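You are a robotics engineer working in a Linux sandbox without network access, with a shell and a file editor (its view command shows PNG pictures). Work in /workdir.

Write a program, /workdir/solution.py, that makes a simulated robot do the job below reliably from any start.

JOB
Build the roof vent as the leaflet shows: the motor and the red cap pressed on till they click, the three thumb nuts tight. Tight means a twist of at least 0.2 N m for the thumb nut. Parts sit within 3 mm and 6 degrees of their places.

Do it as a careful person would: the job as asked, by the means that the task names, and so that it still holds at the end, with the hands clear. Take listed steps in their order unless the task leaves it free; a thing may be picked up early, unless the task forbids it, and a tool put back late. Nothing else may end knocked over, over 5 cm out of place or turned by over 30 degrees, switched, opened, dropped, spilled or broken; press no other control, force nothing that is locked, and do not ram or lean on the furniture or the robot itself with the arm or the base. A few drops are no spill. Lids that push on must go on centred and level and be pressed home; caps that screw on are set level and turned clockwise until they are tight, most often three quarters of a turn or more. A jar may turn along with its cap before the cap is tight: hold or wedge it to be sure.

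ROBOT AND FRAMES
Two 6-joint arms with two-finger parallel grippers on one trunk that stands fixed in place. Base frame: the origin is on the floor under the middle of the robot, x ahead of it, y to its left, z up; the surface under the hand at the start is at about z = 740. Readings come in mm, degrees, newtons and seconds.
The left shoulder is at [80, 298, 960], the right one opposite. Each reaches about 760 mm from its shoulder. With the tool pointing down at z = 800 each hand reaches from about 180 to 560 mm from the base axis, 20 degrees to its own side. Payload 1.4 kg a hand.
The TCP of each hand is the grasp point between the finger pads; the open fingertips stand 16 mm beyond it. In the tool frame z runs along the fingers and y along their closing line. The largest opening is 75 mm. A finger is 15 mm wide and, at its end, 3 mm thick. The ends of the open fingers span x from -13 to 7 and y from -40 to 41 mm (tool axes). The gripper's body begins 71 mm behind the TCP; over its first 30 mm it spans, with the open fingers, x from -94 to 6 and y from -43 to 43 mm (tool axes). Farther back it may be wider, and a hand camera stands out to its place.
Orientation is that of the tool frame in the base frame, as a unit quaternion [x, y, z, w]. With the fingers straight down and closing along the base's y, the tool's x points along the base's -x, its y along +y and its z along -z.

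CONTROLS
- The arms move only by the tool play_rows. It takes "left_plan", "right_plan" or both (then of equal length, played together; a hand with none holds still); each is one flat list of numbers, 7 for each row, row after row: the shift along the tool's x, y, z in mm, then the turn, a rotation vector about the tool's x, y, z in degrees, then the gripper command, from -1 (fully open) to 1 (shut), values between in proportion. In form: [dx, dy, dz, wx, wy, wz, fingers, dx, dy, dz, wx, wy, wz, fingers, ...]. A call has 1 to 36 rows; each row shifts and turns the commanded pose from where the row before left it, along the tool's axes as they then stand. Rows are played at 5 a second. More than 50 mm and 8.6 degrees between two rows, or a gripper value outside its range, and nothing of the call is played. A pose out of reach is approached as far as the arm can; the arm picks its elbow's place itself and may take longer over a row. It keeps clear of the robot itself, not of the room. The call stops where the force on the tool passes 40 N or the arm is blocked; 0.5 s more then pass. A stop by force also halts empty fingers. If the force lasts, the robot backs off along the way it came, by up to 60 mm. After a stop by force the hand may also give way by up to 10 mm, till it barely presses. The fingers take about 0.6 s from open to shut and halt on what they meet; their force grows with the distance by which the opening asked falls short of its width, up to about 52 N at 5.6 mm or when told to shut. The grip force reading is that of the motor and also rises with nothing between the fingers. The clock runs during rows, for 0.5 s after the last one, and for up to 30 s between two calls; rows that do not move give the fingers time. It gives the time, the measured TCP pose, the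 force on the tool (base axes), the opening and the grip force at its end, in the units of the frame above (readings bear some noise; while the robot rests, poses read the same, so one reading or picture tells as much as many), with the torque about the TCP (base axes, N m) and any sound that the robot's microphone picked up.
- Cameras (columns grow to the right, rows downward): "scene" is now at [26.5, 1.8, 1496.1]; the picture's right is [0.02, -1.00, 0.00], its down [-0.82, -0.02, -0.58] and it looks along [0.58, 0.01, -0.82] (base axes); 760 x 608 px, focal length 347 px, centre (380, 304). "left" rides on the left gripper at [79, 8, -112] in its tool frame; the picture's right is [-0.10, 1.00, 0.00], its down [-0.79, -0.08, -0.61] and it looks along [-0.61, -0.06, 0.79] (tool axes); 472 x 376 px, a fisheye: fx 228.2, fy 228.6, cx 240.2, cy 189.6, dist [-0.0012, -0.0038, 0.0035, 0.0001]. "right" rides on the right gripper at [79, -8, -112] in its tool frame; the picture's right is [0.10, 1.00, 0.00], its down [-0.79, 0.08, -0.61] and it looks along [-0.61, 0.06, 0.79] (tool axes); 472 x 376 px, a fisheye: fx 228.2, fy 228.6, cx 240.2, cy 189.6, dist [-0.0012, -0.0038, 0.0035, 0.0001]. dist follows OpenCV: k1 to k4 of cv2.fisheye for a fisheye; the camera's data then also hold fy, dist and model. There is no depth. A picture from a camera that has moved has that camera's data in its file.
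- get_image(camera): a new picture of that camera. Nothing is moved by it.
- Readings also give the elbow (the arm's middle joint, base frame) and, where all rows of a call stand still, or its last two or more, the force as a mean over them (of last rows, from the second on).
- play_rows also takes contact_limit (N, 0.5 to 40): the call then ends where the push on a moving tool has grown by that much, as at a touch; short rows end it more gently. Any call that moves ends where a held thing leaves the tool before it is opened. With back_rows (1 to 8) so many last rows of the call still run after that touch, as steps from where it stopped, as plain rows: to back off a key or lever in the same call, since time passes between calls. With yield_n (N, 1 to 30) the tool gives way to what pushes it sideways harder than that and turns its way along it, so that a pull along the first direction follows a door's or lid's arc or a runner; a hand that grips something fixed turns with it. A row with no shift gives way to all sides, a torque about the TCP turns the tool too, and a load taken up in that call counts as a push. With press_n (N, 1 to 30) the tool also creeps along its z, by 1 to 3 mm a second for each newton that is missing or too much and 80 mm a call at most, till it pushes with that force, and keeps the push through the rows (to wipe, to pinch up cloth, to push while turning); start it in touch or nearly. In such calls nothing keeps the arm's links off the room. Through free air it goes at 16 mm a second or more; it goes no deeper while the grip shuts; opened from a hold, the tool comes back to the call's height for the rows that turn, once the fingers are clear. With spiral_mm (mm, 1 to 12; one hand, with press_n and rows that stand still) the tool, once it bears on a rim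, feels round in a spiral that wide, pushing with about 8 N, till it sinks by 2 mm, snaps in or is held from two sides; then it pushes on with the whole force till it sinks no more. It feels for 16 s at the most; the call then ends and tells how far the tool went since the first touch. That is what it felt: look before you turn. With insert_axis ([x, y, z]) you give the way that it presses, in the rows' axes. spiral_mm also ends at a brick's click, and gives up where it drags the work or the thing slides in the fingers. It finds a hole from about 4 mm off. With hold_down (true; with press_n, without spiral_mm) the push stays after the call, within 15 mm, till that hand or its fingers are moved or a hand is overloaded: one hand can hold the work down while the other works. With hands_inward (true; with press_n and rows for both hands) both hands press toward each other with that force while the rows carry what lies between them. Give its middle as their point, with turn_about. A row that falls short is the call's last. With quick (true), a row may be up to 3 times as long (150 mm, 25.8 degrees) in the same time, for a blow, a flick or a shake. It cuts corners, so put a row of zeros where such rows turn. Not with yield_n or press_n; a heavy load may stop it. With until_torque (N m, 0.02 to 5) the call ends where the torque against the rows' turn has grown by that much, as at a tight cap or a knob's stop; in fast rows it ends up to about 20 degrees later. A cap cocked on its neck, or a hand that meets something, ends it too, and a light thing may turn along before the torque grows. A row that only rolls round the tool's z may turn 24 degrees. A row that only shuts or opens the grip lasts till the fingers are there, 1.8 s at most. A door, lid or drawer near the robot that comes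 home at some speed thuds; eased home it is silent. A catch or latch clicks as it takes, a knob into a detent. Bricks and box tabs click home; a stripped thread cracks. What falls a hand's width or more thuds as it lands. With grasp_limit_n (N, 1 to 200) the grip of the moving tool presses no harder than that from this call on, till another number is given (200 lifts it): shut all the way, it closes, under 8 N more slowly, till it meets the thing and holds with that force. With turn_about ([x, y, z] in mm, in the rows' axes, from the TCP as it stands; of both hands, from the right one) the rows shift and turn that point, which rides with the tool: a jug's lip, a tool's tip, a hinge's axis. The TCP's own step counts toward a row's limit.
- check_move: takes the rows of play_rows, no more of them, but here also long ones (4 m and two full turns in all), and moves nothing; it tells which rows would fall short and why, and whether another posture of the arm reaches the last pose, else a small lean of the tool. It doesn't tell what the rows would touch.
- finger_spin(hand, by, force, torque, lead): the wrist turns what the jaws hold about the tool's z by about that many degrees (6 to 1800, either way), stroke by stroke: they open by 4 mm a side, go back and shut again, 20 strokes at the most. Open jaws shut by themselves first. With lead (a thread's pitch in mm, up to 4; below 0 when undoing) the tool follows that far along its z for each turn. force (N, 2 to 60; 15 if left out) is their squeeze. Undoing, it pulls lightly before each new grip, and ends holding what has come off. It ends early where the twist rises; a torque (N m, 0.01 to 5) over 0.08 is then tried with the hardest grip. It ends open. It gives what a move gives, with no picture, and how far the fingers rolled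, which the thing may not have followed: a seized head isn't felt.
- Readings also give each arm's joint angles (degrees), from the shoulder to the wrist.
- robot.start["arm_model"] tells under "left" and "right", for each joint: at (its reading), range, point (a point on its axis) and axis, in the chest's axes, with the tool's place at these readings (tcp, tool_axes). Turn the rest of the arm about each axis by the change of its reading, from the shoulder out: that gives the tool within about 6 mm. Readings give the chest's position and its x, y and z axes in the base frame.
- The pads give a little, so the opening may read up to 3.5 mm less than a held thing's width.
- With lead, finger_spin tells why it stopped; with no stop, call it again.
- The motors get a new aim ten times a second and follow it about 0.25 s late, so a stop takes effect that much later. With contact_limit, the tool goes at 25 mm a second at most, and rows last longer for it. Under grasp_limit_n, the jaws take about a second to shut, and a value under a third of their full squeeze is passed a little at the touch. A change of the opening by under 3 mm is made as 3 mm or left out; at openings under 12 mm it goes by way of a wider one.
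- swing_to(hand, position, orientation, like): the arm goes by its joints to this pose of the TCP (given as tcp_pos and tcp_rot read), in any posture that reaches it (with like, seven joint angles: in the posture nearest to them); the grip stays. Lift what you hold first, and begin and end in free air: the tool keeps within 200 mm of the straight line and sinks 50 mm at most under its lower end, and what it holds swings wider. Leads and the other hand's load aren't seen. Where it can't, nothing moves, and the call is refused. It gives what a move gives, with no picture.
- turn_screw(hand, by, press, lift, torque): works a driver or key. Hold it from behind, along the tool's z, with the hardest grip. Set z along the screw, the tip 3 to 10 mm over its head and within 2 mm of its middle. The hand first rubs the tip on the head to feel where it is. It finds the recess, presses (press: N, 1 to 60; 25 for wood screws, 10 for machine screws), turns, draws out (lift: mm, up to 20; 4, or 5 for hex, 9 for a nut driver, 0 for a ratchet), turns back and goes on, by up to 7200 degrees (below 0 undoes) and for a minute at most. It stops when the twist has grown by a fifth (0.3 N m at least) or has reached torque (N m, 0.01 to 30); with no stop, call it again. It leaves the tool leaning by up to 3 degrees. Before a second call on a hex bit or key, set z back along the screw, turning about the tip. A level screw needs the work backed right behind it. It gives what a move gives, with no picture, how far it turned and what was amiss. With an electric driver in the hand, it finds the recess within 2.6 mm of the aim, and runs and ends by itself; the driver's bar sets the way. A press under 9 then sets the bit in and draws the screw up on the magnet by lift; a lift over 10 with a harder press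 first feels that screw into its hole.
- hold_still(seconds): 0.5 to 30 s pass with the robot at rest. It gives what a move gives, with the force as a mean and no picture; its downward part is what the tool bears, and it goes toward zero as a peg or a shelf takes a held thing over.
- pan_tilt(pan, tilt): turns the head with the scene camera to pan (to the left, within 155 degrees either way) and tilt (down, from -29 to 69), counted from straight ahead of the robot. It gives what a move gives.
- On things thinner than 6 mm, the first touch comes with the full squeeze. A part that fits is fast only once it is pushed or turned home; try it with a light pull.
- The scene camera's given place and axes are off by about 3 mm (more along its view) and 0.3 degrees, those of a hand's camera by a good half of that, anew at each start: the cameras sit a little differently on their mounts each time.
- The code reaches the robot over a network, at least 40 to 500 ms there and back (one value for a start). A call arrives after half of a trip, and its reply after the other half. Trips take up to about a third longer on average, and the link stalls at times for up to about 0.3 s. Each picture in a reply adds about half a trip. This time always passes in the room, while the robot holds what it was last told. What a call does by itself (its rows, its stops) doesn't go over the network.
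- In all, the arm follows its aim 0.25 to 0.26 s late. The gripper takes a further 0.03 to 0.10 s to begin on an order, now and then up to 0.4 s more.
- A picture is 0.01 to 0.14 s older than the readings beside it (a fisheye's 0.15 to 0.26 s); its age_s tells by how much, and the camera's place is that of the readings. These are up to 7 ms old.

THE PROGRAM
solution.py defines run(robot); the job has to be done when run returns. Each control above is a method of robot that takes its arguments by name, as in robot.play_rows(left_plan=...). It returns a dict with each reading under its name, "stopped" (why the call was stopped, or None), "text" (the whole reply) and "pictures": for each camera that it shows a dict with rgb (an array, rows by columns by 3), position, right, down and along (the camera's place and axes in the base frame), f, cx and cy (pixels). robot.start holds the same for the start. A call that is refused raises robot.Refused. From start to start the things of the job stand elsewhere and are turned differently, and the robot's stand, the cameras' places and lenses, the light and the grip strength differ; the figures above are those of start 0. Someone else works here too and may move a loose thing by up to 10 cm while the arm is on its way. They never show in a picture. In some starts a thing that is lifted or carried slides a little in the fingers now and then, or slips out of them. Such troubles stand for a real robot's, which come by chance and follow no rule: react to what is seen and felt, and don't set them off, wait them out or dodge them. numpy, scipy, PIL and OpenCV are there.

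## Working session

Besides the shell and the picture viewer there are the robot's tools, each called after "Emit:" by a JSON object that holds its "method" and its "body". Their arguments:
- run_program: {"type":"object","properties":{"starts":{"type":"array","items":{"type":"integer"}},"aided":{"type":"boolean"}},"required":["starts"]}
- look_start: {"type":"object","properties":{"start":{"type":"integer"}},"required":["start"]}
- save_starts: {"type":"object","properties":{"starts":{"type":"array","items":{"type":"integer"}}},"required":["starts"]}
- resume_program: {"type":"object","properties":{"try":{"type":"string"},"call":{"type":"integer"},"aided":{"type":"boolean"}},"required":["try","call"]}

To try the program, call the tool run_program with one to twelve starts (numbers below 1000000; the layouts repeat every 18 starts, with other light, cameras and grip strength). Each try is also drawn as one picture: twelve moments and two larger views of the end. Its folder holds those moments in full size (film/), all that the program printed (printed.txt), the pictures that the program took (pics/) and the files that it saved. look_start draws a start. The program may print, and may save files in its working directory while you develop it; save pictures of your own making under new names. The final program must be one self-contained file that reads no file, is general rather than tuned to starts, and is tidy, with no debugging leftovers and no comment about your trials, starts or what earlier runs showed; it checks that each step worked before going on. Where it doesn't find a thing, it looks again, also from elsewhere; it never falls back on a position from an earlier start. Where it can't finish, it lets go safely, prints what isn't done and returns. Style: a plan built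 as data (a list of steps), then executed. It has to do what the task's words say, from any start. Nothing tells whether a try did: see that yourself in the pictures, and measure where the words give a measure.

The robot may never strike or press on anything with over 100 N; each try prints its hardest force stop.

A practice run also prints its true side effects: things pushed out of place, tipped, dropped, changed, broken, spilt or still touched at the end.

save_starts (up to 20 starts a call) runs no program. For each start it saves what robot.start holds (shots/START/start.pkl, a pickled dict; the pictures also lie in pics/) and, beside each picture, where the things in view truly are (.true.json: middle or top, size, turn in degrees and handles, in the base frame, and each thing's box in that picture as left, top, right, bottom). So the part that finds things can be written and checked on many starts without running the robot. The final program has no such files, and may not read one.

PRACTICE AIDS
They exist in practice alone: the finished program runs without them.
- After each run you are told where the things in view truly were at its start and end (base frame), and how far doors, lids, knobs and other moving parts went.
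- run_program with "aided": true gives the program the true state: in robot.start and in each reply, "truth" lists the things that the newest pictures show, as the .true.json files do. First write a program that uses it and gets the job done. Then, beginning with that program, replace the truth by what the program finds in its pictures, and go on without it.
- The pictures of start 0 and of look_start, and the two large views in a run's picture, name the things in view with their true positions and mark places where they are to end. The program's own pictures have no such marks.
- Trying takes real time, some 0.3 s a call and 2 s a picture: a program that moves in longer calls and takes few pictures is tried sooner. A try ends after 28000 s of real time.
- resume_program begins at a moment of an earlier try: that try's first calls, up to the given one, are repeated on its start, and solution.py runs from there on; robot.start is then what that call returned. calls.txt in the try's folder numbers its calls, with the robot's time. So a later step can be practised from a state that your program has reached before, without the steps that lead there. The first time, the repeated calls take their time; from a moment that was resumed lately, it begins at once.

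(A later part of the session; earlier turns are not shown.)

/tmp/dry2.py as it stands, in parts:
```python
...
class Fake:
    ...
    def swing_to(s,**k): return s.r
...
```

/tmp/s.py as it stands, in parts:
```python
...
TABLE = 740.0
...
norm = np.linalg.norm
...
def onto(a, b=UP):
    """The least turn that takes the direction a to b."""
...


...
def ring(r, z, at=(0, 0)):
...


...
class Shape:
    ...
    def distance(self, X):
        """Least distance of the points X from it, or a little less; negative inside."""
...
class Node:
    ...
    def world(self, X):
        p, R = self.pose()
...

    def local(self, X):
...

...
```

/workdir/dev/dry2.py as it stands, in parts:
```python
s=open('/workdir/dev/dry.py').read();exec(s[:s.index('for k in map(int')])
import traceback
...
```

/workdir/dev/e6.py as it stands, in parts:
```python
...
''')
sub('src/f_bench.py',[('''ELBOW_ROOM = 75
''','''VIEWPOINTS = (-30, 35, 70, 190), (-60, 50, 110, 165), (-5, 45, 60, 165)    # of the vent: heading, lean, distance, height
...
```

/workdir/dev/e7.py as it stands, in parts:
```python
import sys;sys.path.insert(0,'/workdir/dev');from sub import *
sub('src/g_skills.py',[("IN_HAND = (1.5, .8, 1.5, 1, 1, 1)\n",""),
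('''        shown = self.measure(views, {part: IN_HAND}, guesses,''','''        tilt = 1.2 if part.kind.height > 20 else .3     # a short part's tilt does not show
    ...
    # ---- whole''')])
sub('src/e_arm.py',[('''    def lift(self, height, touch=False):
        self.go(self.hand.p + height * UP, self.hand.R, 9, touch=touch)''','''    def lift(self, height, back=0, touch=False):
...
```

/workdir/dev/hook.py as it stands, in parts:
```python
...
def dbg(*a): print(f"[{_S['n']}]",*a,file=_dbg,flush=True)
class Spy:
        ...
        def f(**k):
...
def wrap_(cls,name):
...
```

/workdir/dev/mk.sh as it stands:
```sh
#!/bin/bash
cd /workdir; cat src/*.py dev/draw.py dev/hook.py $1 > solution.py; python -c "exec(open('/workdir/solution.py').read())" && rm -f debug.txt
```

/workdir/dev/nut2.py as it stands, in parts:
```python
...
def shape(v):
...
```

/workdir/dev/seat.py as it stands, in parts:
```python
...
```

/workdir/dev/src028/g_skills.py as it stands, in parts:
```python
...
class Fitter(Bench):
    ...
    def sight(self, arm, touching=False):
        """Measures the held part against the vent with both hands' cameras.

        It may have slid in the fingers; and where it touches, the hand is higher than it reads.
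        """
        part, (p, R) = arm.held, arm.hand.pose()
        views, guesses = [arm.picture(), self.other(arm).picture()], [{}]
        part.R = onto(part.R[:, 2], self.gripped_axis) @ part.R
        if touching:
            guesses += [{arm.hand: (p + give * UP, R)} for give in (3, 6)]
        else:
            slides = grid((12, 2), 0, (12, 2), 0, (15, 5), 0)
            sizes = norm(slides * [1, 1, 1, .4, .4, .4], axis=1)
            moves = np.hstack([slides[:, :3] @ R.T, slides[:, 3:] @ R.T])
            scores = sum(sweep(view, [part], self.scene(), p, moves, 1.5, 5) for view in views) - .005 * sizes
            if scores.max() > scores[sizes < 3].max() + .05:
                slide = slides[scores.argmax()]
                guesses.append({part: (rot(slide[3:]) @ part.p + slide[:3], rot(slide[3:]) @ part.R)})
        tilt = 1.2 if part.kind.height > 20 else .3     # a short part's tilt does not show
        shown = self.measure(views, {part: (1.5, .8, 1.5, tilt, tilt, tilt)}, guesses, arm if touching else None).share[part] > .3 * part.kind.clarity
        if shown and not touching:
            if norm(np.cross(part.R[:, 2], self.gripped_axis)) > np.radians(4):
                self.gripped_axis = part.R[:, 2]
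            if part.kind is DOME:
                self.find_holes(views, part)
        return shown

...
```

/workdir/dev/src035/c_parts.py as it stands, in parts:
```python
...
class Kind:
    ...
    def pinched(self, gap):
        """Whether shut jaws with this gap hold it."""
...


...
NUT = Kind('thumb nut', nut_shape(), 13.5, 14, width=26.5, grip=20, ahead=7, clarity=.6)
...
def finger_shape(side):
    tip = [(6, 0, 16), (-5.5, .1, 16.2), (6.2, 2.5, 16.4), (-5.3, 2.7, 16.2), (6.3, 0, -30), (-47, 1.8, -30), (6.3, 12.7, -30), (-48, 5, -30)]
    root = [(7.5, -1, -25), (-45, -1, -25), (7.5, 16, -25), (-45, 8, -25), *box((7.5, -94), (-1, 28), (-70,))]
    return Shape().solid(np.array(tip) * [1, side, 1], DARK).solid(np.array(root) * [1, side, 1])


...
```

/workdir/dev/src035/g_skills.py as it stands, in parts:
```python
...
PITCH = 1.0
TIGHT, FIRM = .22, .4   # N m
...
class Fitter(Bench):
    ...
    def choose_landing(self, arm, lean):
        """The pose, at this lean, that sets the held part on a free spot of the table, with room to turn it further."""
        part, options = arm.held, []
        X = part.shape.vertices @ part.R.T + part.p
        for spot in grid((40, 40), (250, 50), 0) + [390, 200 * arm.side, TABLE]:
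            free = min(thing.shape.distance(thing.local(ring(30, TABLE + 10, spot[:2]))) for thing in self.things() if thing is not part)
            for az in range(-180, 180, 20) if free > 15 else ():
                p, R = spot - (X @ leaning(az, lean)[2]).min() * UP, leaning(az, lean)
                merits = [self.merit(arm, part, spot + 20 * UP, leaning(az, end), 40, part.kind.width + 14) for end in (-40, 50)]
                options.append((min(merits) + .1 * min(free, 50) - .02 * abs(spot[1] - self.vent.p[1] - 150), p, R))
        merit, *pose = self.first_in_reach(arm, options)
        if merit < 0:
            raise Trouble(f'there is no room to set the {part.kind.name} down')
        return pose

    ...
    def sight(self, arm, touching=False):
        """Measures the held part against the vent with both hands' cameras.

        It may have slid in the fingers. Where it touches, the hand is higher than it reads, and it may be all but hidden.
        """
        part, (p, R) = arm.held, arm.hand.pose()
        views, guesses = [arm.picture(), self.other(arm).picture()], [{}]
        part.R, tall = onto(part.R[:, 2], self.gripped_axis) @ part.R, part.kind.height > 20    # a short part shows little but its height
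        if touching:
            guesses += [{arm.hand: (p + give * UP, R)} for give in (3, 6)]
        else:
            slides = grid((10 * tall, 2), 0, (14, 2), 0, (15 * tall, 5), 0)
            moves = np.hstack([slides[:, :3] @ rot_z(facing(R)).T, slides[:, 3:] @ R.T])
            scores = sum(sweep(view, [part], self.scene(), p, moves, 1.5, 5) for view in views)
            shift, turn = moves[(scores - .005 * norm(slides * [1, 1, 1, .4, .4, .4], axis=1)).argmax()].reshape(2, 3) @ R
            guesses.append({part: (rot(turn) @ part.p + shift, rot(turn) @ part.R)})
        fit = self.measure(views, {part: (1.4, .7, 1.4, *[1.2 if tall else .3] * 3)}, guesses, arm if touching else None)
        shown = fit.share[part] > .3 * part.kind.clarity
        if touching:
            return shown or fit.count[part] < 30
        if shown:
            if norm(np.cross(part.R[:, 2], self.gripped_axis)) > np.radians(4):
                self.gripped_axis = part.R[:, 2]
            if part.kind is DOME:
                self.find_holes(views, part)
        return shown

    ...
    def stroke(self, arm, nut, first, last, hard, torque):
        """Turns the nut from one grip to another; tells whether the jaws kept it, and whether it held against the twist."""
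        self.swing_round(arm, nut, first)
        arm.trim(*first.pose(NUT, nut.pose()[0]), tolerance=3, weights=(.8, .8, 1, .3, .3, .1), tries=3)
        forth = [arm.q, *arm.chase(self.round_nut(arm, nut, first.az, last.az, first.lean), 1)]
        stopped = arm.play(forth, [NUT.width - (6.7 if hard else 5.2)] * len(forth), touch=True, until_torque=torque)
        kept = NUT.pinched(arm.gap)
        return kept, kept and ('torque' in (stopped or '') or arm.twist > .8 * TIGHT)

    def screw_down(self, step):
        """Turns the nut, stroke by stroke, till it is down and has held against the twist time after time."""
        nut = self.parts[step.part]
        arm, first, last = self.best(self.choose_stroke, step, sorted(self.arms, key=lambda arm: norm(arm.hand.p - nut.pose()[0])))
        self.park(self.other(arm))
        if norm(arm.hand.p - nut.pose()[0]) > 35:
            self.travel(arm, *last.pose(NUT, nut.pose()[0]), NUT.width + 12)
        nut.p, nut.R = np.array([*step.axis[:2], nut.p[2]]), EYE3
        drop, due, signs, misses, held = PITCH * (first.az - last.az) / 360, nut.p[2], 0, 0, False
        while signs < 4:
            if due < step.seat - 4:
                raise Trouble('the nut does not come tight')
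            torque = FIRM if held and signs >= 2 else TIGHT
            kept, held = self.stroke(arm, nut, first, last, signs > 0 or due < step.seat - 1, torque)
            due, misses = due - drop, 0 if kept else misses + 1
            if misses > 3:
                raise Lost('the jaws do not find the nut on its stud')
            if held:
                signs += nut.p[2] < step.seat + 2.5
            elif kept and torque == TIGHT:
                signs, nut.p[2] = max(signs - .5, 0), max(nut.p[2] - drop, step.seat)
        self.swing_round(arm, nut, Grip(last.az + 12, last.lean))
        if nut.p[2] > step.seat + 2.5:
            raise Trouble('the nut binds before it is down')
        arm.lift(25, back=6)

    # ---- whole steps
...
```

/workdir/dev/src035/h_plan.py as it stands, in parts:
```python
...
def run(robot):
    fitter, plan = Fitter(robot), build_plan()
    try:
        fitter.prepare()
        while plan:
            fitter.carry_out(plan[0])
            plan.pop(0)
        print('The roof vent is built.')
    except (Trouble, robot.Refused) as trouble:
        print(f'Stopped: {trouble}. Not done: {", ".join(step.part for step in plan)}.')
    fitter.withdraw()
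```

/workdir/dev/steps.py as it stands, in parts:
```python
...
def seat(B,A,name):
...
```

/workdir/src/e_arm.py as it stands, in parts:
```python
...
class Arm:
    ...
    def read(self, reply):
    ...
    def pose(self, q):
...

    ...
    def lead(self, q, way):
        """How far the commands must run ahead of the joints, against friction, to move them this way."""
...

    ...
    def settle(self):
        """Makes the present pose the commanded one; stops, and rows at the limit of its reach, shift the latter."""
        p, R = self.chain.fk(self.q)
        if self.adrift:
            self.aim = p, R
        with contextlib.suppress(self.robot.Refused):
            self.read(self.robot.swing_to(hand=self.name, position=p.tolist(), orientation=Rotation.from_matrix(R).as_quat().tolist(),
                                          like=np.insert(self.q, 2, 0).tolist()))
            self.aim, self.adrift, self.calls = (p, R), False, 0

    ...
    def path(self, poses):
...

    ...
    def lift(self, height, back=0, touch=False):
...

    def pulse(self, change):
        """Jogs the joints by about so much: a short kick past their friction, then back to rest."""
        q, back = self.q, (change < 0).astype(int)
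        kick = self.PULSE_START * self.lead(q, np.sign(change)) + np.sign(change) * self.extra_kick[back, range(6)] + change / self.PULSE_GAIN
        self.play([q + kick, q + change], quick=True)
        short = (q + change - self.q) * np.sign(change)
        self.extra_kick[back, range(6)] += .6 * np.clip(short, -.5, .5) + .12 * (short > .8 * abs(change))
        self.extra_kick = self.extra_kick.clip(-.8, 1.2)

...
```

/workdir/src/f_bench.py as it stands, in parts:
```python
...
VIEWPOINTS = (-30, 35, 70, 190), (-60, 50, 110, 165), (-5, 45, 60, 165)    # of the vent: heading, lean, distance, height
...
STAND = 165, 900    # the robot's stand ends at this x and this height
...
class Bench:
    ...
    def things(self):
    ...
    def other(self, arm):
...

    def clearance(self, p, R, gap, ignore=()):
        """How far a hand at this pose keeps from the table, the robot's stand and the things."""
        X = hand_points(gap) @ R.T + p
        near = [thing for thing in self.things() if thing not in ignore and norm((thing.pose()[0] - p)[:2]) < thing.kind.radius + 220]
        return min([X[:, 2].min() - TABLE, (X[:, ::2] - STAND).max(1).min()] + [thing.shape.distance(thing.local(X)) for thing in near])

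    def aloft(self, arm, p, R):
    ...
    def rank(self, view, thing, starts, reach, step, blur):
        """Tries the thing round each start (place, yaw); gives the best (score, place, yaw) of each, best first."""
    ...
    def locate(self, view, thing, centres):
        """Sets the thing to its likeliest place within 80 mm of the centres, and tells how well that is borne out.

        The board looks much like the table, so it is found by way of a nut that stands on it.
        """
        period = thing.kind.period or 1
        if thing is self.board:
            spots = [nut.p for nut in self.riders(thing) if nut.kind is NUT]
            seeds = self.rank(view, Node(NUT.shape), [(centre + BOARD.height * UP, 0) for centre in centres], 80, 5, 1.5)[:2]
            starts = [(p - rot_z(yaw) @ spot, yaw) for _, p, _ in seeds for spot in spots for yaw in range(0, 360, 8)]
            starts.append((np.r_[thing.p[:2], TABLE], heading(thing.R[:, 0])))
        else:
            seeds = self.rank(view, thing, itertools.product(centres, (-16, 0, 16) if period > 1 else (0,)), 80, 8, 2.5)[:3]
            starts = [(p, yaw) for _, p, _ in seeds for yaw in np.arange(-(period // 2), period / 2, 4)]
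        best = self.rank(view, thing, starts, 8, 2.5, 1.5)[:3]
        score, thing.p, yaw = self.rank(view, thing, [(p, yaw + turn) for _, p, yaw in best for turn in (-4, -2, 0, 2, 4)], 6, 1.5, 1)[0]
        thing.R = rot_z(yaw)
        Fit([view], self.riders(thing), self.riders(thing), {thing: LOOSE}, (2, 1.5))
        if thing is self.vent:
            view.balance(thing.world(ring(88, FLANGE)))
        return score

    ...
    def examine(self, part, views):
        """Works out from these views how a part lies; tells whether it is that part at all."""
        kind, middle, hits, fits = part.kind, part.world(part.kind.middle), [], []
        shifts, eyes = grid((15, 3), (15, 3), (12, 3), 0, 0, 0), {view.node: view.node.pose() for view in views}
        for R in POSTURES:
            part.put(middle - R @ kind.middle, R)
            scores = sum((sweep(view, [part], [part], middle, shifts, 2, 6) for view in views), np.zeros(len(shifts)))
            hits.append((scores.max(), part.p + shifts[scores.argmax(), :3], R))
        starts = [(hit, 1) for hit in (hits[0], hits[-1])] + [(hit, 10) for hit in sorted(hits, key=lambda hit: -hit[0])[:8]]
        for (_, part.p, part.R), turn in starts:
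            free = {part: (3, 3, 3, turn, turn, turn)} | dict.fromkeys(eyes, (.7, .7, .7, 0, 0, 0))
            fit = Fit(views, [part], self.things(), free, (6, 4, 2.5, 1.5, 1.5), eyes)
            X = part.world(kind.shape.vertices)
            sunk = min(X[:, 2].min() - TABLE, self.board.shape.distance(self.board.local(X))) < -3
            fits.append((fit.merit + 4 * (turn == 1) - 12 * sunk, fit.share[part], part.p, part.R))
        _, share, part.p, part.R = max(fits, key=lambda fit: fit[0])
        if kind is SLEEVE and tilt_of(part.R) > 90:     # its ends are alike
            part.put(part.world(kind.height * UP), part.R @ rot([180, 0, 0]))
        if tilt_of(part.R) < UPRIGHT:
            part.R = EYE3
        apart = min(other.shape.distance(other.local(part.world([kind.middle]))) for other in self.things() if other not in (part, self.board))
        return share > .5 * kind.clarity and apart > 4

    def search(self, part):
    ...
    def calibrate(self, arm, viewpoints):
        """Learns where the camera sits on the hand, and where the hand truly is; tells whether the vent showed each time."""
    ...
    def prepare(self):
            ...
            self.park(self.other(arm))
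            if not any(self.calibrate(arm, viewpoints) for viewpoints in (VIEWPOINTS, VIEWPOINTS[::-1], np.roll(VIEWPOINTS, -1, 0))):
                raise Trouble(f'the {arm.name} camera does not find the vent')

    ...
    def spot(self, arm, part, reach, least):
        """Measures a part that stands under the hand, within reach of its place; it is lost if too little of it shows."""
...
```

```bash
cd /workdir; export OMP_NUM_THREADS=1 OPENBLAS_NUM_THREADS=1; cat > /tmp/e5.py <<'E'
import sys;sys.path.insert(0,'/workdir/dev');from sub import *
sub('src/c_parts.py',[("(-5.3, 2.7, 16.2), (6.3, 0, -30)","(-5.3, 2.7, 16.2),\n           (6.3, 0, -30)")])
sub('src/e_arm.py',[('''            self.read(self.robot.swing_to(hand=self.name, position=p.tolist(), orientation=Rotation.from_matrix(R).as_quat().tolist(),
                                          like=np.insert(self.q, 2, 0).tolist()))
''','''            self.read(self.robot.swing_to(hand=self.name, position=p.tolist(), like=np.insert(self.q, 2, 0).tolist(),
                                          orientation=Rotation.from_matrix(R).as_quat().tolist()))
'''),
('''        q, back = self.q, (change < 0).astype(int)
        kick = self.PULSE_START * self.lead(q, np.sign(change)) + np.sign(change) * self.extra_kick[back, range(6)] + change / self.PULSE_GAIN
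''','''        q, way, back = self.q, np.sign(change), (change < 0).astype(int)
        kick = self.PULSE_START * self.lead(q, way) + way * self.extra_kick[back, range(6)] + change / self.PULSE_GAIN
'''),("short = (q + change - self.q) * np.sign(change)","short = (q + change - self.q) * way")])
sub('src/f_bench.py',[('''    def clearance(self, p, R, gap, ignore=()):''','''    def distance(self, X, ignore):
        """How far these points keep from the things, up to 99 mm."""
        return min(thing.shape.distance(thing.local(X)) for thing in self.things() if thing not in ignore)

    def clearance(self, p, R, gap, ignore=()):'''),
('''        near = [thing for thing in self.things() if thing not in ignore and norm((thing.pose()[0] - p)[:2]) < thing.kind.radius + 220]
        return min([X[:, 2].min() - TABLE, (X[:, ::2] - STAND).max(1).min()] + [thing.shape.distance(thing.local(X)) for thing in near])
''','''        far = [thing for thing in self.things()[1:] if norm((thing.pose()[0] - p)[:2]) > thing.kind.radius + 220]
        return min(X[:, 2].min() - TABLE, (X[:, ::2] - STAND).max(1).min(), self.distance(X, [*ignore, *far]))
'''),
('''        best = self.rank(view, thing, starts, 8, 2.5, 1.5)[:3]
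        score, thing.p, yaw = self.rank(view, thing, [(p, yaw + turn) for _, p, yaw in best for turn in (-4, -2, 0, 2, 4)], 6, 1.5, 1)[0]
''','''        starts = [(p, yaw + turn) for _, p, yaw in self.rank(view, thing, starts, 8, 2.5, 1.5)[:3] for turn in range(-4, 5, 2)]
        score, thing.p, yaw = self.rank(view, thing, starts, 6, 1.5, 1)[0]
'''),
('''        apart = min(other.shape.distance(other.local(part.world([kind.middle]))) for other in self.things() if other not in (part, self.board))
        return share > .5 * kind.clarity and apart > 4
''','''        return share > .5 * kind.clarity and self.distance(part.world([kind.middle]), [part, self.board]) > 4
'''),
('''            if not any(self.calibrate(arm, viewpoints) for viewpoints in (VIEWPOINTS, VIEWPOINTS[::-1], np.roll(VIEWPOINTS, -1, 0))):
''','''            if not any(self.calibrate(arm, np.roll(VIEWPOINTS, k, 0)) for k in range(len(VIEWPOINTS))):
'''),
])
sub('src/g_skills.py',[('''free = min(thing.shape.distance(thing.local(ring(30, TABLE + 10, spot[:2]))) for thing in self.things() if thing is not part)''',
'''free = self.distance(ring(30, TABLE + 10, spot[:2]), [part])'''),
('''        part.R, tall = onto(part.R[:, 2], self.gripped_axis) @ part.R, part.kind.height > 20    # a short part shows little but its height
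''','''        part.R = onto(part.R[:, 2], self.gripped_axis) @ part.R
        tall = part.kind.height > 20    # of a short part, little but its height can be told
'''),
('''        drop, due, signs, misses, held = PITCH * (first.az - last.az) / 360, nut.p[2], 0, 0, False
''','''        drop, due, signs, misses, held, twists = PITCH * (first.az - last.az) / 360, nut.p[2], 0, 0, False, []
'''),
('''                signs += nut.p[2] < step.seat + 2.5
''','''                signs += nut.p[2] < step.seat + 2.5
                twists.append(twist)
'''),
('''            kept, held = self.stroke(arm, nut, first, last, signs > 0 or due < step.seat - 1, torque)
            due, misses = due - drop, 0 if kept else misses + 1
''','''            kept, twist = self.stroke(arm, nut, first, last, signs > 0 or due < step.seat - 1, torque)
            due, misses, held = due - drop, 0 if kept else misses + 1, kept and twist > .8 * TIGHT
'''),
('''tells whether the jaws kept it, and whether it held against the twist."""''','''tells whether the jaws kept it, and the twist that it held against."""'''),
('''        kept = NUT.pinched(arm.gap)
        return kept, kept and ('torque' in (stopped or '') or arm.twist > .8 * TIGHT)
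''','''        return NUT.pinched(arm.gap), torque if 'torque' in (stopped or '') else arm.twist
'''),
('''        arm.lift(25, back=6)
''','''        print(f'{step.part}: held against', *[f'{twist:.2f}' for twist in twists[-4:]], 'N m')
        arm.lift(25, back=6)
''')])
sub('src/h_plan.py',[("    except (Trouble, robot.Refused) as trouble:\n","    except Exception as trouble:\n")])
E
python /tmp/e5.py; sed -i 's/    except Exception as trouble:/    except Exception as trouble:/' src/h_plan.py; python dev/dry.py 0 2>&1 | cut -c1-300; python dev/dry2.py 2 | cut -c1-150; sed -n '/def stroke/,/def recover/p' src/g_skills.py
```

```text
nut 0: held against 0.22 0.22 0.40 0.40 N m
nut 1: held against 0.22 0.22 0.40 0.40 N m
nut 2: held against 0.22 0.22 0.40 0.40 N m
0 rows 2107 sleeve 0 slide=-0.9; sleeve 0 release=-1.0; sleeve 1 slide=1.2; sleeve 1 release=1.9; sleeve 2 slide=1.5; sleeve 2 release=-1.4; nut 2 screw_down=2.4; mor:l40/6>-41(35) whl:l40/-46>-29(36) cap:l55/5>-29(31) scn:l49/9>-41(37) sl0:l61/-1>-26(13) sl1:l37/4>-61(23) sl2:l49/0>-37(14) doe:r46/
2 motor v3 t90@[495. 324.] l[25 az-266 -40>50] v3 t0@[349. 144.] 8s
2 sleeve 1 v3 t90@[555. 260.] l[22 az36 50>-40] v3 t0@[352. 158.] stand_up=-0.5; seize=-0.1; 8s
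2 nut 1 v3 t180@[437. 280.] l[2 az-101 -0>0] v3 t180@[350. 150.] l[13 az-18 50>-40] r[13 az62 50>-40] v3 t90@[392. -52.] l[17 az-60 20>20] r[24 az-240
2 nut 0 v3 t35@[435. 215.] l[27 az-24 30>-5] v3 t0@[351. 151.] set_down=1.0; release=1.2; seize=0.5; 9s
2 cap v3 t129@[429. 363.] l[17 az-12 -0>39] v3 t90@[351. 152.] l[23 az-100 -40>50] r[23 az80 50>-40] v3 t0@[348. 141.] set_down=-1.9; release=-1.9; st
    def stroke(self, arm, nut, first, last, hard, torque):
        """Turns the nut from one grip to another; tells whether the jaws kept it, and the twist that it held against."""
        self.swing_round(arm, nut, first)
        arm.trim(*first.pose(NUT, nut.pose()[0]), tolerance=3, weights=(.8, .8, 1, .3, .3, .1), tries=3)
        forth = [arm.q, *arm.chase(self.round_nut(arm, nut, first.az, last.az, first.lean), 1)]
        stopped = arm.play(forth, [NUT.width - (6.7 if hard else 5.2)] * len(forth), touch=True, until_torque=torque)
        return NUT.pinched(arm.gap), torque if 'torque' in (stopped or '') else arm.twist

    def screw_down(self, step):
        """Turns the nut, stroke by stroke, till it is down and has held against the twist time after time."""
        nut = self.parts[step.part]
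        arm, first, last = self.best(self.choose_stroke, step, sorted(self.arms, key=lambda arm: norm(arm.hand.p - nut.pose()[0])))
        self.park(self.other(arm))
        if norm(arm.hand.p - nut.pose()[0]) > 35:
            self.travel(arm, *last.pose(NUT, nut.pose()[0]), NUT.width + 12)
        nut.p, nut.R = np.array([*step.axis[:2], nut.p[2]]), EYE3
        drop, due, signs, misses, held, twists = PITCH * (first.az - last.az) / 360, nut.p[2], 0, 0, False, []
        while signs < 4:
            if due < step.seat - 4:
                raise Trouble('the nut does not come tight')
            torque = FIRM if held and signs >= 2 else TIGHT
            kept, twist = self.stroke(arm, nut, first, last, signs > 0 or due < step.seat - 1, torque)
            due, misses, held = due - drop, 0 if kept else misses + 1, kept and twist > .8 * TIGHT
            if misses > 3:
                raise Lost('the jaws do not find the nut on its stud')
            if held:
                signs += nut.p[2] < step.seat + 2.5
                twists.append(twist)
            elif kept and torque == TIGHT:
                signs, nut.p[2] = max(signs - .5, 0), max(nut.p[2] - drop, step.seat)
        self.swing_round(arm, nut, Grip(last.az + 12, last.lean))
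        if nut.p[2] > step.seat + 2.5:
            raise Trouble('the nut binds before it is down')
        print(f'{step.part}: held against', *[f'{twist:.2f}' for twist in twists[-4:]], 'N m')
        arm.lift(25, back=6)

    # ---- whole steps

    def recover(self, step, trouble, again):
```

```bash
cd /workdir; python - <<'E'
import sys;sys.path.insert(0,'/workdir/dev');from sub import *
sub('src/h_plan.py',[("    except Exception as trouble:\n","    except Exception as trouble:    # whatever went wrong, the hands must let go and get clear\n")])
open('dev/hook.py','a').write('''for nme in ('carry_out','prepare'):
    @wrap_(Fitter,nme)
    def _(o,B,*a):
        try: return o(B,*a)
        except Exception: dbg('TRACE',traceback.format_exc()[-900:]);raise
''')
open('dev/sum.sh','w').write('''#!/bin/bash
cd /workdir; for d in runs/$1_*; do echo "${d: -3}: $(grep INSPECT $d/debug.txt | grep -v nut | sed -E 's/.*INSPECT ([a-z]+)[ 0-9]* (True|False).*TRUE ?(\\[[^]]*\\])? ?y?(-?[0-9]+)? ?(t[0-9]+)? ?(f[0-9]+)?/\\2\\5\\6/; s/True//; s/t0f//' | tr '\\n' ' ') nuts $(python dev/seat.py $1 | grep "^${d: -3}" | awk '{print $7-2160}' | tr '\\n' ' ') slid=$(grep -c SLID $d/debug.txt) snap=$(grep -c snap $d/debug.txt) $(grep END $d/debug.txt | cut -d' ' -f5)"; grep -E "RECOVER|TRACE|EXAMINE" $d/debug.txt | cut -c1-170; done
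''')
E
chmod +x dev/sum.sh; dev/sum.sh 035 | head -4; dev/mk.sh dev/full.py; cp -r src dev/src036
```

```text
186: 14 62 86 56 56 56 56 86  nuts 31 41 39  slid=0 snap=2 1710.9
[69] RECOVER wheel Trouble('the left arm cannot reach there') ['carry_out', 'install', 'fetch', 'seize', 'trim', 'path']
187: 14 62 86 56 56 56 56 86  nuts 34 42 44  slid=0 snap=2 1741.5
188: 14 62 86 56 56 56 56 86  nuts 36 41 40  slid=0 snap=2 1566.3
```

Emit:
{"method": "run_program", "body": {"starts": [198,199,200,201,202,203,204,205,206,207,208,209], "aided": true}}

```text
start 198: the program ran to its end; ended at 1746 s after 778 calls; force stops 0; side effects: none; picture: runs/036_start198/film.png
truly, at the start (base frame, mm): fan wheel middle [627.0, 190.0, 752.0], turned -73.0 degrees; fly screen middle [667.0, 398.0, 764.0], turned -61.0 degrees; vent dome middle [560.0, -235.0, 768.0], turned -93.0 degrees; spacer sleeve middle [479.0, 293.0, 777.0], turned -80.0 degrees; spacer sleeve middle [487.0, 244.0, 777.0], turned -80.0 degrees; spacer sleeve middle [496.0, 195.0, 777.0], turned -80.0 degrees; fan motor middle [466.0, 344.0, 786.0], turned -80.0 degrees; shaft cap middle [411.0, 335.0, 761.0], turned -80.0 degrees; thumb nut middle [424.0, 284.0, 759.0], turned -80.0 degrees; thumb nut middle [432.0, 235.0, 759.0], turned -80.0 degrees; thumb nut middle [441.0, 185.0, 759.0], turned -80.0 degrees; parts board middle [456.0, 264.0, 752.0], turned -80.0 degrees
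truly, at the end (base frame, mm): fly screen middle [580.0, 1.0, 820.0], turned -98.0 degrees; vent dome middle [580.0, 1.0, 854.0], turned -90.0 degrees; spacer sleeve middle [540.0, -67.0, 821.0], turned -115.0 degrees; thumb nut middle [541.0, -66.0, 857.0], turned -144.0 degrees; thumb nut middle [540.0, 67.0, 857.0], turned -126.0 degrees; thumb nut middle [656.0, 0.0, 857.0], turned -121.0 degrees; parts board middle [454.0, 264.0, 752.0], turned -80.0 degrees
nut 0: held against 0.22 0.67 0.57 0.59 N m
nut 1: held against 0.22 0.22 0.23 0.24 N m
nut 2: held against 0.44 0.42 0.40 0.40 N m
The roof vent is built.

start 199: the program ran to its end; ended at 1903 s after 722 calls; force stops 0; side effects: none; picture: runs/036_start199/film.png
truly, at the start (base frame, mm): fan wheel middle [665.0, 218.0, 752.0], turned -97.0 degrees; fly screen middle [686.0, 395.0, 764.0], turned -65.0 degrees; vent dome middle [583.0, -308.0, 768.0], turned -98.0 degrees; spacer sleeve middle [525.0, 264.0, 777.0], turned -93.0 degrees; spacer sleeve middle [523.0, 214.0, 777.0], turned -93.0 degrees; spacer sleeve middle [520.0, 164.0, 777.0], turned -93.0 degrees; fan motor middle [524.0, 316.0, 786.0], turned -93.0 degrees; shaft cap middle [468.0, 319.0, 761.0], turned -93.0 degrees; thumb nut middle [469.0, 267.0, 759.0], turned -93.0 degrees; thumb nut middle [467.0, 217.0, 759.0], turned -93.0 degrees; thumb nut middle [464.0, 167.0, 759.0], turned -93.0 degrees; parts board middle [496.0, 240.0, 752.0], turned -93.0 degrees
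truly, at the end (base frame, mm): fly screen middle [580.0, 1.0, 820.0], turned -117.0 degrees; vent dome middle [579.0, 0.0, 854.0], turned -90.0 degrees; spacer sleeve middle [541.0, -66.0, 821.0], turned -102.0 degrees; thumb nut middle [541.0, -66.0, 857.0], turned -159.0 degrees; thumb nut middle [540.0, 67.0, 857.0], turned -138.0 degrees; thumb nut middle [656.0, 0.0, 857.0], turned -134.0 degrees; parts board middle [494.0, 241.0, 752.0], turned -93.0 degrees
nut 0: held against 0.22 0.22 0.40 0.40 N m
nut 1: held against 0.22 0.22 0.40 0.34 N m
nut 2: held against 0.40 0.39 0.36 0.37 N m
The roof vent is built.

start 200: the program ran to its end; ended at 353 s after 140 calls; force stops 0; side effects: none; picture: runs/036_start200/film.png
truly, at the start (base frame, mm): fan wheel middle [639.0, 223.0, 752.0], turned -90.0 degrees; fly screen middle [631.0, 372.0, 764.0], turned -77.0 degrees; vent dome middle [504.0, -244.0, 768.0], turned -72.0 degrees; spacer sleeve middle [509.0, 304.0, 777.0], turned -92.0 degrees; spacer sleeve middle [507.0, 254.0, 777.0], turned -92.0 degrees; spacer sleeve middle [506.0, 204.0, 777.0], turned -92.0 degrees; fan motor middle [507.0, 356.0, 786.0], turned -92.0 degrees; shaft cap middle [451.0, 358.0, 761.0], turned -92.0 degrees; thumb nut middle [453.0, 306.0, 759.0], turned -92.0 degrees; thumb nut middle [452.0, 256.0, 759.0], turned -92.0 degrees; thumb nut middle [450.0, 206.0, 759.0], turned -92.0 degrees; parts board middle [480.0, 280.0, 752.0], turned -92.0 degrees
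truly, at the end (base frame, mm): fan wheel middle [567.0, 17.0, 819.0], turned -119.0 degrees; fly screen middle [631.0, 372.0, 764.0], turned -77.0 degrees; vent dome middle [504.0, -244.0, 768.0], turned -72.0 degrees; spacer sleeve middle [509.0, 304.0, 777.0], turned -92.0 degrees; spacer sleeve middle [507.0, 254.0, 777.0], turned -92.0 degrees; spacer sleeve middle [506.0, 204.0, 777.0], turned -92.0 degrees; fan motor middle [579.0, 0.0, 796.0], turned -128.0 degrees; shaft cap middle [451.0, 358.0, 761.0], turned -92.0 degrees; thumb nut middle [453.0, 306.0, 759.0], turned -92.0 degrees; thumb nut middle [451.0, 256.0, 759.0], turned -92.0 degrees; thumb nut middle [450.0, 206.0, 759.0], turned -92.0 degrees; parts board middle [480.0, 280.0, 752.0], turned -92.0 degrees
wheel: the fan wheel slipped out of the fingers; trying again
wheel: the fan wheel is nowhere to be seen; trying again
wheel: the fan wheel is nowhere to be seen; trying again
wheel: the fan wheel is nowhere to be seen; trying again
wheel: the fan wheel is nowhere to be seen; trying again
wheel: the fan wheel is nowhere to be seen; trying again
wheel: the fan wheel is nowhere to be seen; trying again
Stopped: the fan wheel is nowhere to be seen. Not done: wheel, cap, screen, sleeve 0, sleeve 1, sleeve 2, dome, nut 0, nut 1, nut 2.

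start 201: the program ran to its end; ended at 1887 s after 845 calls; force stops 0; side effects: none; picture: runs/036_start201/film.png
truly, at the start (base frame, mm): fan wheel middle [667.0, 209.0, 752.0], turned -80.0 degrees; fly screen middle [611.0, 363.0, 764.0], turned -78.0 degrees; vent dome middle [561.0, -284.0, 768.0], turned -88.0 degrees; spacer sleeve middle [494.0, 260.0, 777.0], turned -89.0 degrees; spacer sleeve middle [494.0, 210.0, 777.0], turned -89.0 degrees; spacer sleeve middle [495.0, 160.0, 777.0], turned -89.0 degrees; fan motor middle [489.0, 312.0, 786.0], turned -89.0 degrees; shaft cap middle [433.0, 311.0, 761.0], turned -89.0 degrees; thumb nut middle [438.0, 260.0, 759.0], turned -89.0 degrees; thumb nut middle [438.0, 210.0, 759.0], turned -89.0 degrees; thumb nut middle [439.0, 160.0, 759.0], turned -89.0 degrees; parts board middle [466.0, 235.0, 752.0], turned -89.0 degrees
truly, at the end (base frame, mm): fly screen middle [580.0, 0.0, 820.0], turned -102.0 degrees; vent dome middle [579.0, 0.0, 854.0], turned -90.0 degrees; spacer sleeve middle [540.0, -67.0, 821.0], turned -140.0 degrees; thumb nut middle [541.0, -66.0, 857.0], turned -143.0 degrees; thumb nut middle [540.0, 67.0, 857.0], turned -131.0 degrees; thumb nut middle [656.0, 0.0, 857.0], turned -126.0 degrees; parts board middle [465.0, 235.0, 752.0], turned -89.0 degrees
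nut 0: held against 0.22 0.22 0.22 0.21 N m
nut 1: held against 0.26 0.22 0.33 0.21 N m
nut 2: held against 0.22 0.27 0.36 0.40 N m
The roof vent is built.

start 202: the program ran to its end; ended at 1882 s after 692 calls; force stops 0; side effects: none; picture: runs/036_start202/film.png
truly, at the start (base frame, mm): fan wheel middle [561.0, 177.0, 752.0], turned -113.0 degrees; fly screen middle [577.0, 393.0, 764.0], turned -60.0 degrees; vent dome middle [548.0, -307.0, 768.0], turned -63.0 degrees; spacer sleeve middle [441.0, 290.0, 777.0], turned -91.0 degrees; spacer sleeve middle [440.0, 240.0, 777.0], turned -91.0 degrees; spacer sleeve middle [439.0, 190.0, 777.0], turned -91.0 degrees; fan motor middle [438.0, 343.0, 786.0], turned -91.0 degrees; shaft cap middle [382.0, 344.0, 761.0], turned -91.0 degrees; thumb nut middle [385.0, 292.0, 759.0], turned -91.0 degrees; thumb nut middle [384.0, 242.0, 759.0], turned -91.0 degrees; thumb nut middle [383.0, 192.0, 759.0], turned -91.0 degrees; parts board middle [413.0, 266.0, 752.0], turned -91.0 degrees
truly, at the end (base frame, mm): fly screen middle [580.0, 1.0, 820.0], turned -97.0 degrees; vent dome middle [579.0, 0.0, 854.0], turned -91.0 degrees; spacer sleeve middle [541.0, -67.0, 821.0], turned -127.0 degrees; thumb nut middle [540.0, -67.0, 857.0], turned -125.0 degrees; thumb nut middle [540.0, 67.0, 857.0], turned -133.0 degrees; thumb nut middle [656.0, 0.0, 857.0], turned -130.0 degrees; parts board middle [411.0, 266.0, 752.0], turned -91.0 degrees
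sleeve 1: the sleeve does not show at its seat; trying again
nut 0: held against 0.22 0.22 0.40 0.40 N m
nut 1: held against 0.22 0.22 0.40 0.40 N m
nut 2: held against 0.22 0.22 0.40 0.40 N m
The roof vent is built.

start 203: the program ran to its end; ended at 1667 s after 739 calls; force stops 0; side effects: none; picture: runs/036_start203/film.png
truly, at the start (base frame, mm): fan wheel middle [701.0, 193.0, 752.0], turned -115.0 degrees; fly screen middle [713.0, 383.0, 764.0], turned -51.0 degrees; vent dome middle [513.0, -255.0, 768.0], turned -111.0 degrees; spacer sleeve middle [438.0, 264.0, 777.0], turned -61.0 degrees; spacer sleeve middle [463.0, 221.0, 777.0], turned -61.0 degrees; spacer sleeve middle [487.0, 177.0, 777.0], turned -61.0 degrees; fan motor middle [409.0, 308.0, 786.0], turned -61.0 degrees; shaft cap middle [361.0, 280.0, 761.0], turned -61.0 degrees; thumb nut middle [389.0, 237.0, 759.0], turned -61.0 degrees; thumb nut middle [414.0, 193.0, 759.0], turned -61.0 degrees; thumb nut middle [438.0, 150.0, 759.0], turned -61.0 degrees; parts board middle [426.0, 229.0, 752.0], turned -61.0 degrees
truly, at the end (base frame, mm): fly screen middle [579.0, 2.0, 820.0], turned -91.0 degrees; vent dome middle [578.0, 0.0, 854.0], turned -90.0 degrees; spacer sleeve middle [540.0, -66.0, 821.0], turned -105.0 degrees; thumb nut middle [540.0, -67.0, 857.0], turned -115.0 degrees; thumb nut middle [540.0, 67.0, 857.0], turned -98.0 degrees; thumb nut middle [656.0, 0.0, 857.0], turned -93.0 degrees; parts board middle [425.0, 229.0, 752.0], turned -61.0 degrees
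nut 0: held against 0.41 0.22 0.40 0.42 N m
nut 1: held against 0.35 0.22 0.40 0.23 N m
nut 2: held against 0.22 0.44 0.36 0.50 N m
The roof vent is built.

start 204: the program ran to its end; ended at 1792 s after 844 calls; force stops 0; side effects: none; picture: runs/036_start204/film.png
truly, at the start (base frame, mm): fan wheel middle [659.0, 207.0, 752.0], turned -86.0 degrees; fly screen middle [686.0, 367.0, 764.0], turned -58.0 degrees; vent dome middle [513.0, -282.0, 768.0], turned -113.0 degrees; spacer sleeve middle [538.0, 279.0, 777.0], turned -92.0 degrees; spacer sleeve middle [536.0, 229.0, 777.0], turned -92.0 degrees; spacer sleeve middle [534.0, 179.0, 777.0], turned -92.0 degrees; fan motor middle [536.0, 331.0, 786.0], turned -92.0 degrees; shaft cap middle [480.0, 334.0, 761.0], turned -92.0 degrees; thumb nut middle [482.0, 282.0, 759.0], turned -92.0 degrees; thumb nut middle [480.0, 232.0, 759.0], turned -92.0 degrees; thumb nut middle [478.0, 182.0, 759.0], turned -92.0 degrees; parts board middle [509.0, 256.0, 752.0], turned -92.0 degrees
truly, at the end (base frame, mm): fly screen middle [580.0, 1.0, 820.0], turned -96.0 degrees; vent dome middle [579.0, -1.0, 854.0], turned -90.0 degrees; spacer sleeve middle [540.0, -67.0, 821.0], turned -128.0 degrees; thumb nut middle [540.0, -67.0, 857.0], turned -162.0 degrees; thumb nut middle [540.0, 67.0, 857.0], turned -138.0 degrees; thumb nut middle [656.0, 0.0, 857.0], turned -140.0 degrees; parts board middle [505.0, 254.0, 752.0], turned -93.0 degrees
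nut 0: held against 0.22 0.43 0.48 0.50 N m
nut 1: held against 0.52 0.22 0.40 0.40 N m
nut 2: held against 0.38 0.28 0.41 0.40 N m
The roof vent is built.

start 205: the program ran to its end; ended at 1720 s after 759 calls; force stops 0; side effects: none; picture: runs/036_start205/film.png
truly, at the start (base frame, mm): fan wheel middle [621.0, 217.0, 752.0], turned -107.0 degrees; fly screen middle [705.0, 368.0, 764.0], turned -102.0 degrees; vent dome middle [506.0, -245.0, 768.0], turned -79.0 degrees; spacer sleeve middle [444.0, 258.0, 777.0], turned -116.0 degrees; spacer sleeve middle [423.0, 213.0, 777.0], turned -116.0 degrees; spacer sleeve middle [401.0, 167.0, 777.0], turned -116.0 degrees; fan motor middle [463.0, 306.0, 786.0], turned -116.0 degrees; shaft cap middle [413.0, 330.0, 761.0], turned -116.0 degrees; thumb nut middle [394.0, 282.0, 759.0], turned -116.0 degrees; thumb nut middle [372.0, 237.0, 759.0], turned -116.0 degrees; thumb nut middle [350.0, 192.0, 759.0], turned -116.0 degrees; parts board middle [408.0, 247.0, 752.0], turned -116.0 degrees
truly, at the end (base frame, mm): fly screen middle [580.0, 1.0, 820.0], turned -147.0 degrees; vent dome middle [578.0, -1.0, 854.0], turned -90.0 degrees; spacer sleeve middle [541.0, -67.0, 821.0], turned -147.0 degrees; thumb nut middle [540.0, -67.0, 857.0], turned -165.0 degrees; thumb nut middle [540.0, 67.0, 857.0], turned -178.0 degrees; thumb nut middle [656.0, 0.0, 857.0], turned -104.0 degrees; parts board middle [407.0, 247.0, 752.0], turned -116.0 degrees
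nut 0: held against 0.20 0.22 0.22 0.22 N m
nut 1: held against 0.38 0.22 0.37 0.34 N m
nut 2: held against 0.28 0.18 0.22 0.40 N m
The roof vent is built.

start 206: the program ran to its end; ended at 1786 s after 663 calls; force stops 0; side effects: none; picture: runs/036_start206/film.png
truly, at the start (base frame, mm): fan wheel middle [668.0, 184.0, 752.0], turned -87.0 degrees; fly screen middle [702.0, 356.0, 764.0], turned -77.0 degrees; vent dome middle [533.0, -286.0, 768.0], turned -109.0 degrees; spacer sleeve middle [536.0, 294.0, 777.0], turned -99.0 degrees; spacer sleeve middle [529.0, 244.0, 777.0], turned -99.0 degrees; spacer sleeve middle [521.0, 195.0, 777.0], turned -99.0 degrees; fan motor middle [540.0, 346.0, 786.0], turned -99.0 degrees; shaft cap middle [485.0, 354.0, 761.0], turned -99.0 degrees; thumb nut middle [481.0, 302.0, 759.0], turned -99.0 degrees; thumb nut middle [473.0, 253.0, 759.0], turned -99.0 degrees; thumb nut middle [466.0, 204.0, 759.0], turned -99.0 degrees; parts board middle [505.0, 273.0, 752.0], turned -99.0 degrees
truly, at the end (base frame, mm): fly screen middle [580.0, 1.0, 820.0], turned -109.0 degrees; vent dome middle [580.0, 0.0, 854.0], turned -90.0 degrees; spacer sleeve middle [540.0, -67.0, 821.0], turned -147.0 degrees; thumb nut middle [540.0, -67.0, 857.0], turned -167.0 degrees; thumb nut middle [540.0, 67.0, 857.0], turned -148.0 degrees; thumb nut middle [656.0, 0.0, 857.0], turned -137.0 degrees; parts board middle [503.0, 274.0, 752.0], turned -99.0 degrees
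nut 0: held against 0.22 0.22 0.24 0.40 N m
nut 1: held against 0.22 0.22 0.36 0.40 N m
nut 2: held against 0.33 0.22 0.40 0.40 N m
The roof vent is built.

start 207: the program ran to its end; ended at 1786 s after 700 calls; force stops 0; side effects: none; picture: runs/036_start207/film.png
truly, at the start (base frame, mm): fan wheel middle [615.0, 181.0, 752.0], turned -80.0 degrees; fly screen middle [641.0, 380.0, 764.0], turned -76.0 degrees; vent dome middle [454.0, -272.0, 768.0], turned -104.0 degrees; spacer sleeve middle [456.0, 311.0, 777.0], turned -80.0 degrees; spacer sleeve middle [465.0, 262.0, 777.0], turned -80.0 degrees; spacer sleeve middle [474.0, 212.0, 777.0], turned -80.0 degrees; fan motor middle [443.0, 361.0, 786.0], turned -80.0 degrees; shaft cap middle [388.0, 352.0, 761.0], turned -80.0 degrees; thumb nut middle [401.0, 301.0, 759.0], turned -80.0 degrees; thumb nut middle [410.0, 252.0, 759.0], turned -80.0 degrees; thumb nut middle [419.0, 203.0, 759.0], turned -80.0 degrees; parts board middle [433.0, 281.0, 752.0], turned -80.0 degrees
truly, at the end (base frame, mm): fly screen middle [580.0, 1.0, 820.0], turned -108.0 degrees; vent dome middle [578.0, -1.0, 854.0], turned -90.0 degrees; spacer sleeve middle [540.0, -67.0, 821.0], turned -120.0 degrees; thumb nut middle [540.0, -67.0, 857.0], turned -141.0 degrees; thumb nut middle [540.0, 67.0, 857.0], turned -124.0 degrees; thumb nut middle [656.0, 0.0, 857.0], turned -115.0 degrees; parts board middle [431.0, 282.0, 752.0], turned -80.0 degrees
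nut 0: held against 0.22 0.22 0.40 0.40 N m
nut 1: held against 0.22 0.22 0.22 0.40 N m
nut 2: held against 0.22 0.22 0.40 0.40 N m
The roof vent is built.

start 208: the program ran to its end; ended at 1674 s after 695 calls; force stops 0; side effects: none; picture: runs/036_start208/film.png
truly, at the start (base frame, mm): fan wheel middle [728.0, 182.0, 752.0], turned -97.0 degrees; fly screen middle [751.0, 363.0, 764.0], turned -102.0 degrees; vent dome middle [588.0, -280.0, 768.0], turned -109.0 degrees; spacer sleeve middle [486.0, 291.0, 777.0], turned -111.0 degrees; spacer sleeve middle [468.0, 245.0, 777.0], turned -111.0 degrees; spacer sleeve middle [450.0, 198.0, 777.0], turned -111.0 degrees; fan motor middle [501.0, 341.0, 786.0], turned -111.0 degrees; shaft cap middle [449.0, 361.0, 761.0], turned -111.0 degrees; thumb nut middle [434.0, 311.0, 759.0], turned -111.0 degrees; thumb nut middle [416.0, 265.0, 759.0], turned -111.0 degrees; thumb nut middle [398.0, 218.0, 759.0], turned -111.0 degrees; parts board middle [451.0, 278.0, 752.0], turned -111.0 degrees
truly, at the end (base frame, mm): fly screen middle [580.0, 1.0, 820.0], turned -162.0 degrees; vent dome middle [578.0, 0.0, 854.0], turned -90.0 degrees; spacer sleeve middle [540.0, -67.0, 821.0], turned -148.0 degrees; thumb nut middle [540.0, -67.0, 857.0], turned 179.0 degrees; thumb nut middle [540.0, 67.0, 857.0], turned -161.0 degrees; thumb nut middle [656.0, 0.0, 857.0], turned -154.0 degrees; parts board middle [449.0, 278.0, 752.0], turned -111.0 degrees
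nut 0: held against 0.21 0.22 0.65 0.57 N m
nut 1: held against 0.29 0.22 0.28 0.39 N m
nut 2: held against 0.31 0.22 0.46 0.40 N m
The roof vent is built.

start 209: the program ran to its end; ended at 1644 s after 706 calls; force stops 0; side effects: none; picture: runs/036_start209/film.png
truly, at the start (base frame, mm): fan wheel middle [641.0, 197.0, 752.0], turned -88.0 degrees; fly screen middle [728.0, 356.0, 764.0], turned -77.0 degrees; vent dome middle [555.0, -261.0, 768.0], turned -63.0 degrees; spacer sleeve middle [460.0, 270.0, 777.0], turned -111.0 degrees; spacer sleeve middle [442.0, 223.0, 777.0], turned -111.0 degrees; spacer sleeve middle [424.0, 177.0, 777.0], turned -111.0 degrees; fan motor middle [475.0, 320.0, 786.0], turned -111.0 degrees; shaft cap middle [423.0, 340.0, 761.0], turned -111.0 degrees; thumb nut middle [408.0, 290.0, 759.0], turned -111.0 degrees; thumb nut middle [390.0, 244.0, 759.0], turned -111.0 degrees; thumb nut middle [371.0, 197.0, 759.0], turned -111.0 degrees; parts board middle [425.0, 257.0, 752.0], turned -111.0 degrees
truly, at the end (base frame, mm): fly screen middle [581.0, 2.0, 820.0], turned -134.0 degrees; vent dome middle [579.0, 1.0, 854.0], turned -90.0 degrees; spacer sleeve middle [540.0, -66.0, 821.0], turned -147.0 degrees; thumb nut middle [541.0, -66.0, 857.0], turned -168.0 degrees; thumb nut middle [540.0, 67.0, 857.0], turned -161.0 degrees; thumb nut middle [656.0, 0.0, 857.0], turned -131.0 degrees; parts board middle [423.0, 257.0, 752.0], turned -111.0 degrees
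nut 0: held against 0.18 0.22 0.40 0.40 N m
nut 1: held against 0.22 0.22 0.34 0.40 N m
nut 2: held against 0.22 0.22 0.40 0.40 N m
The roof vent is built.
```

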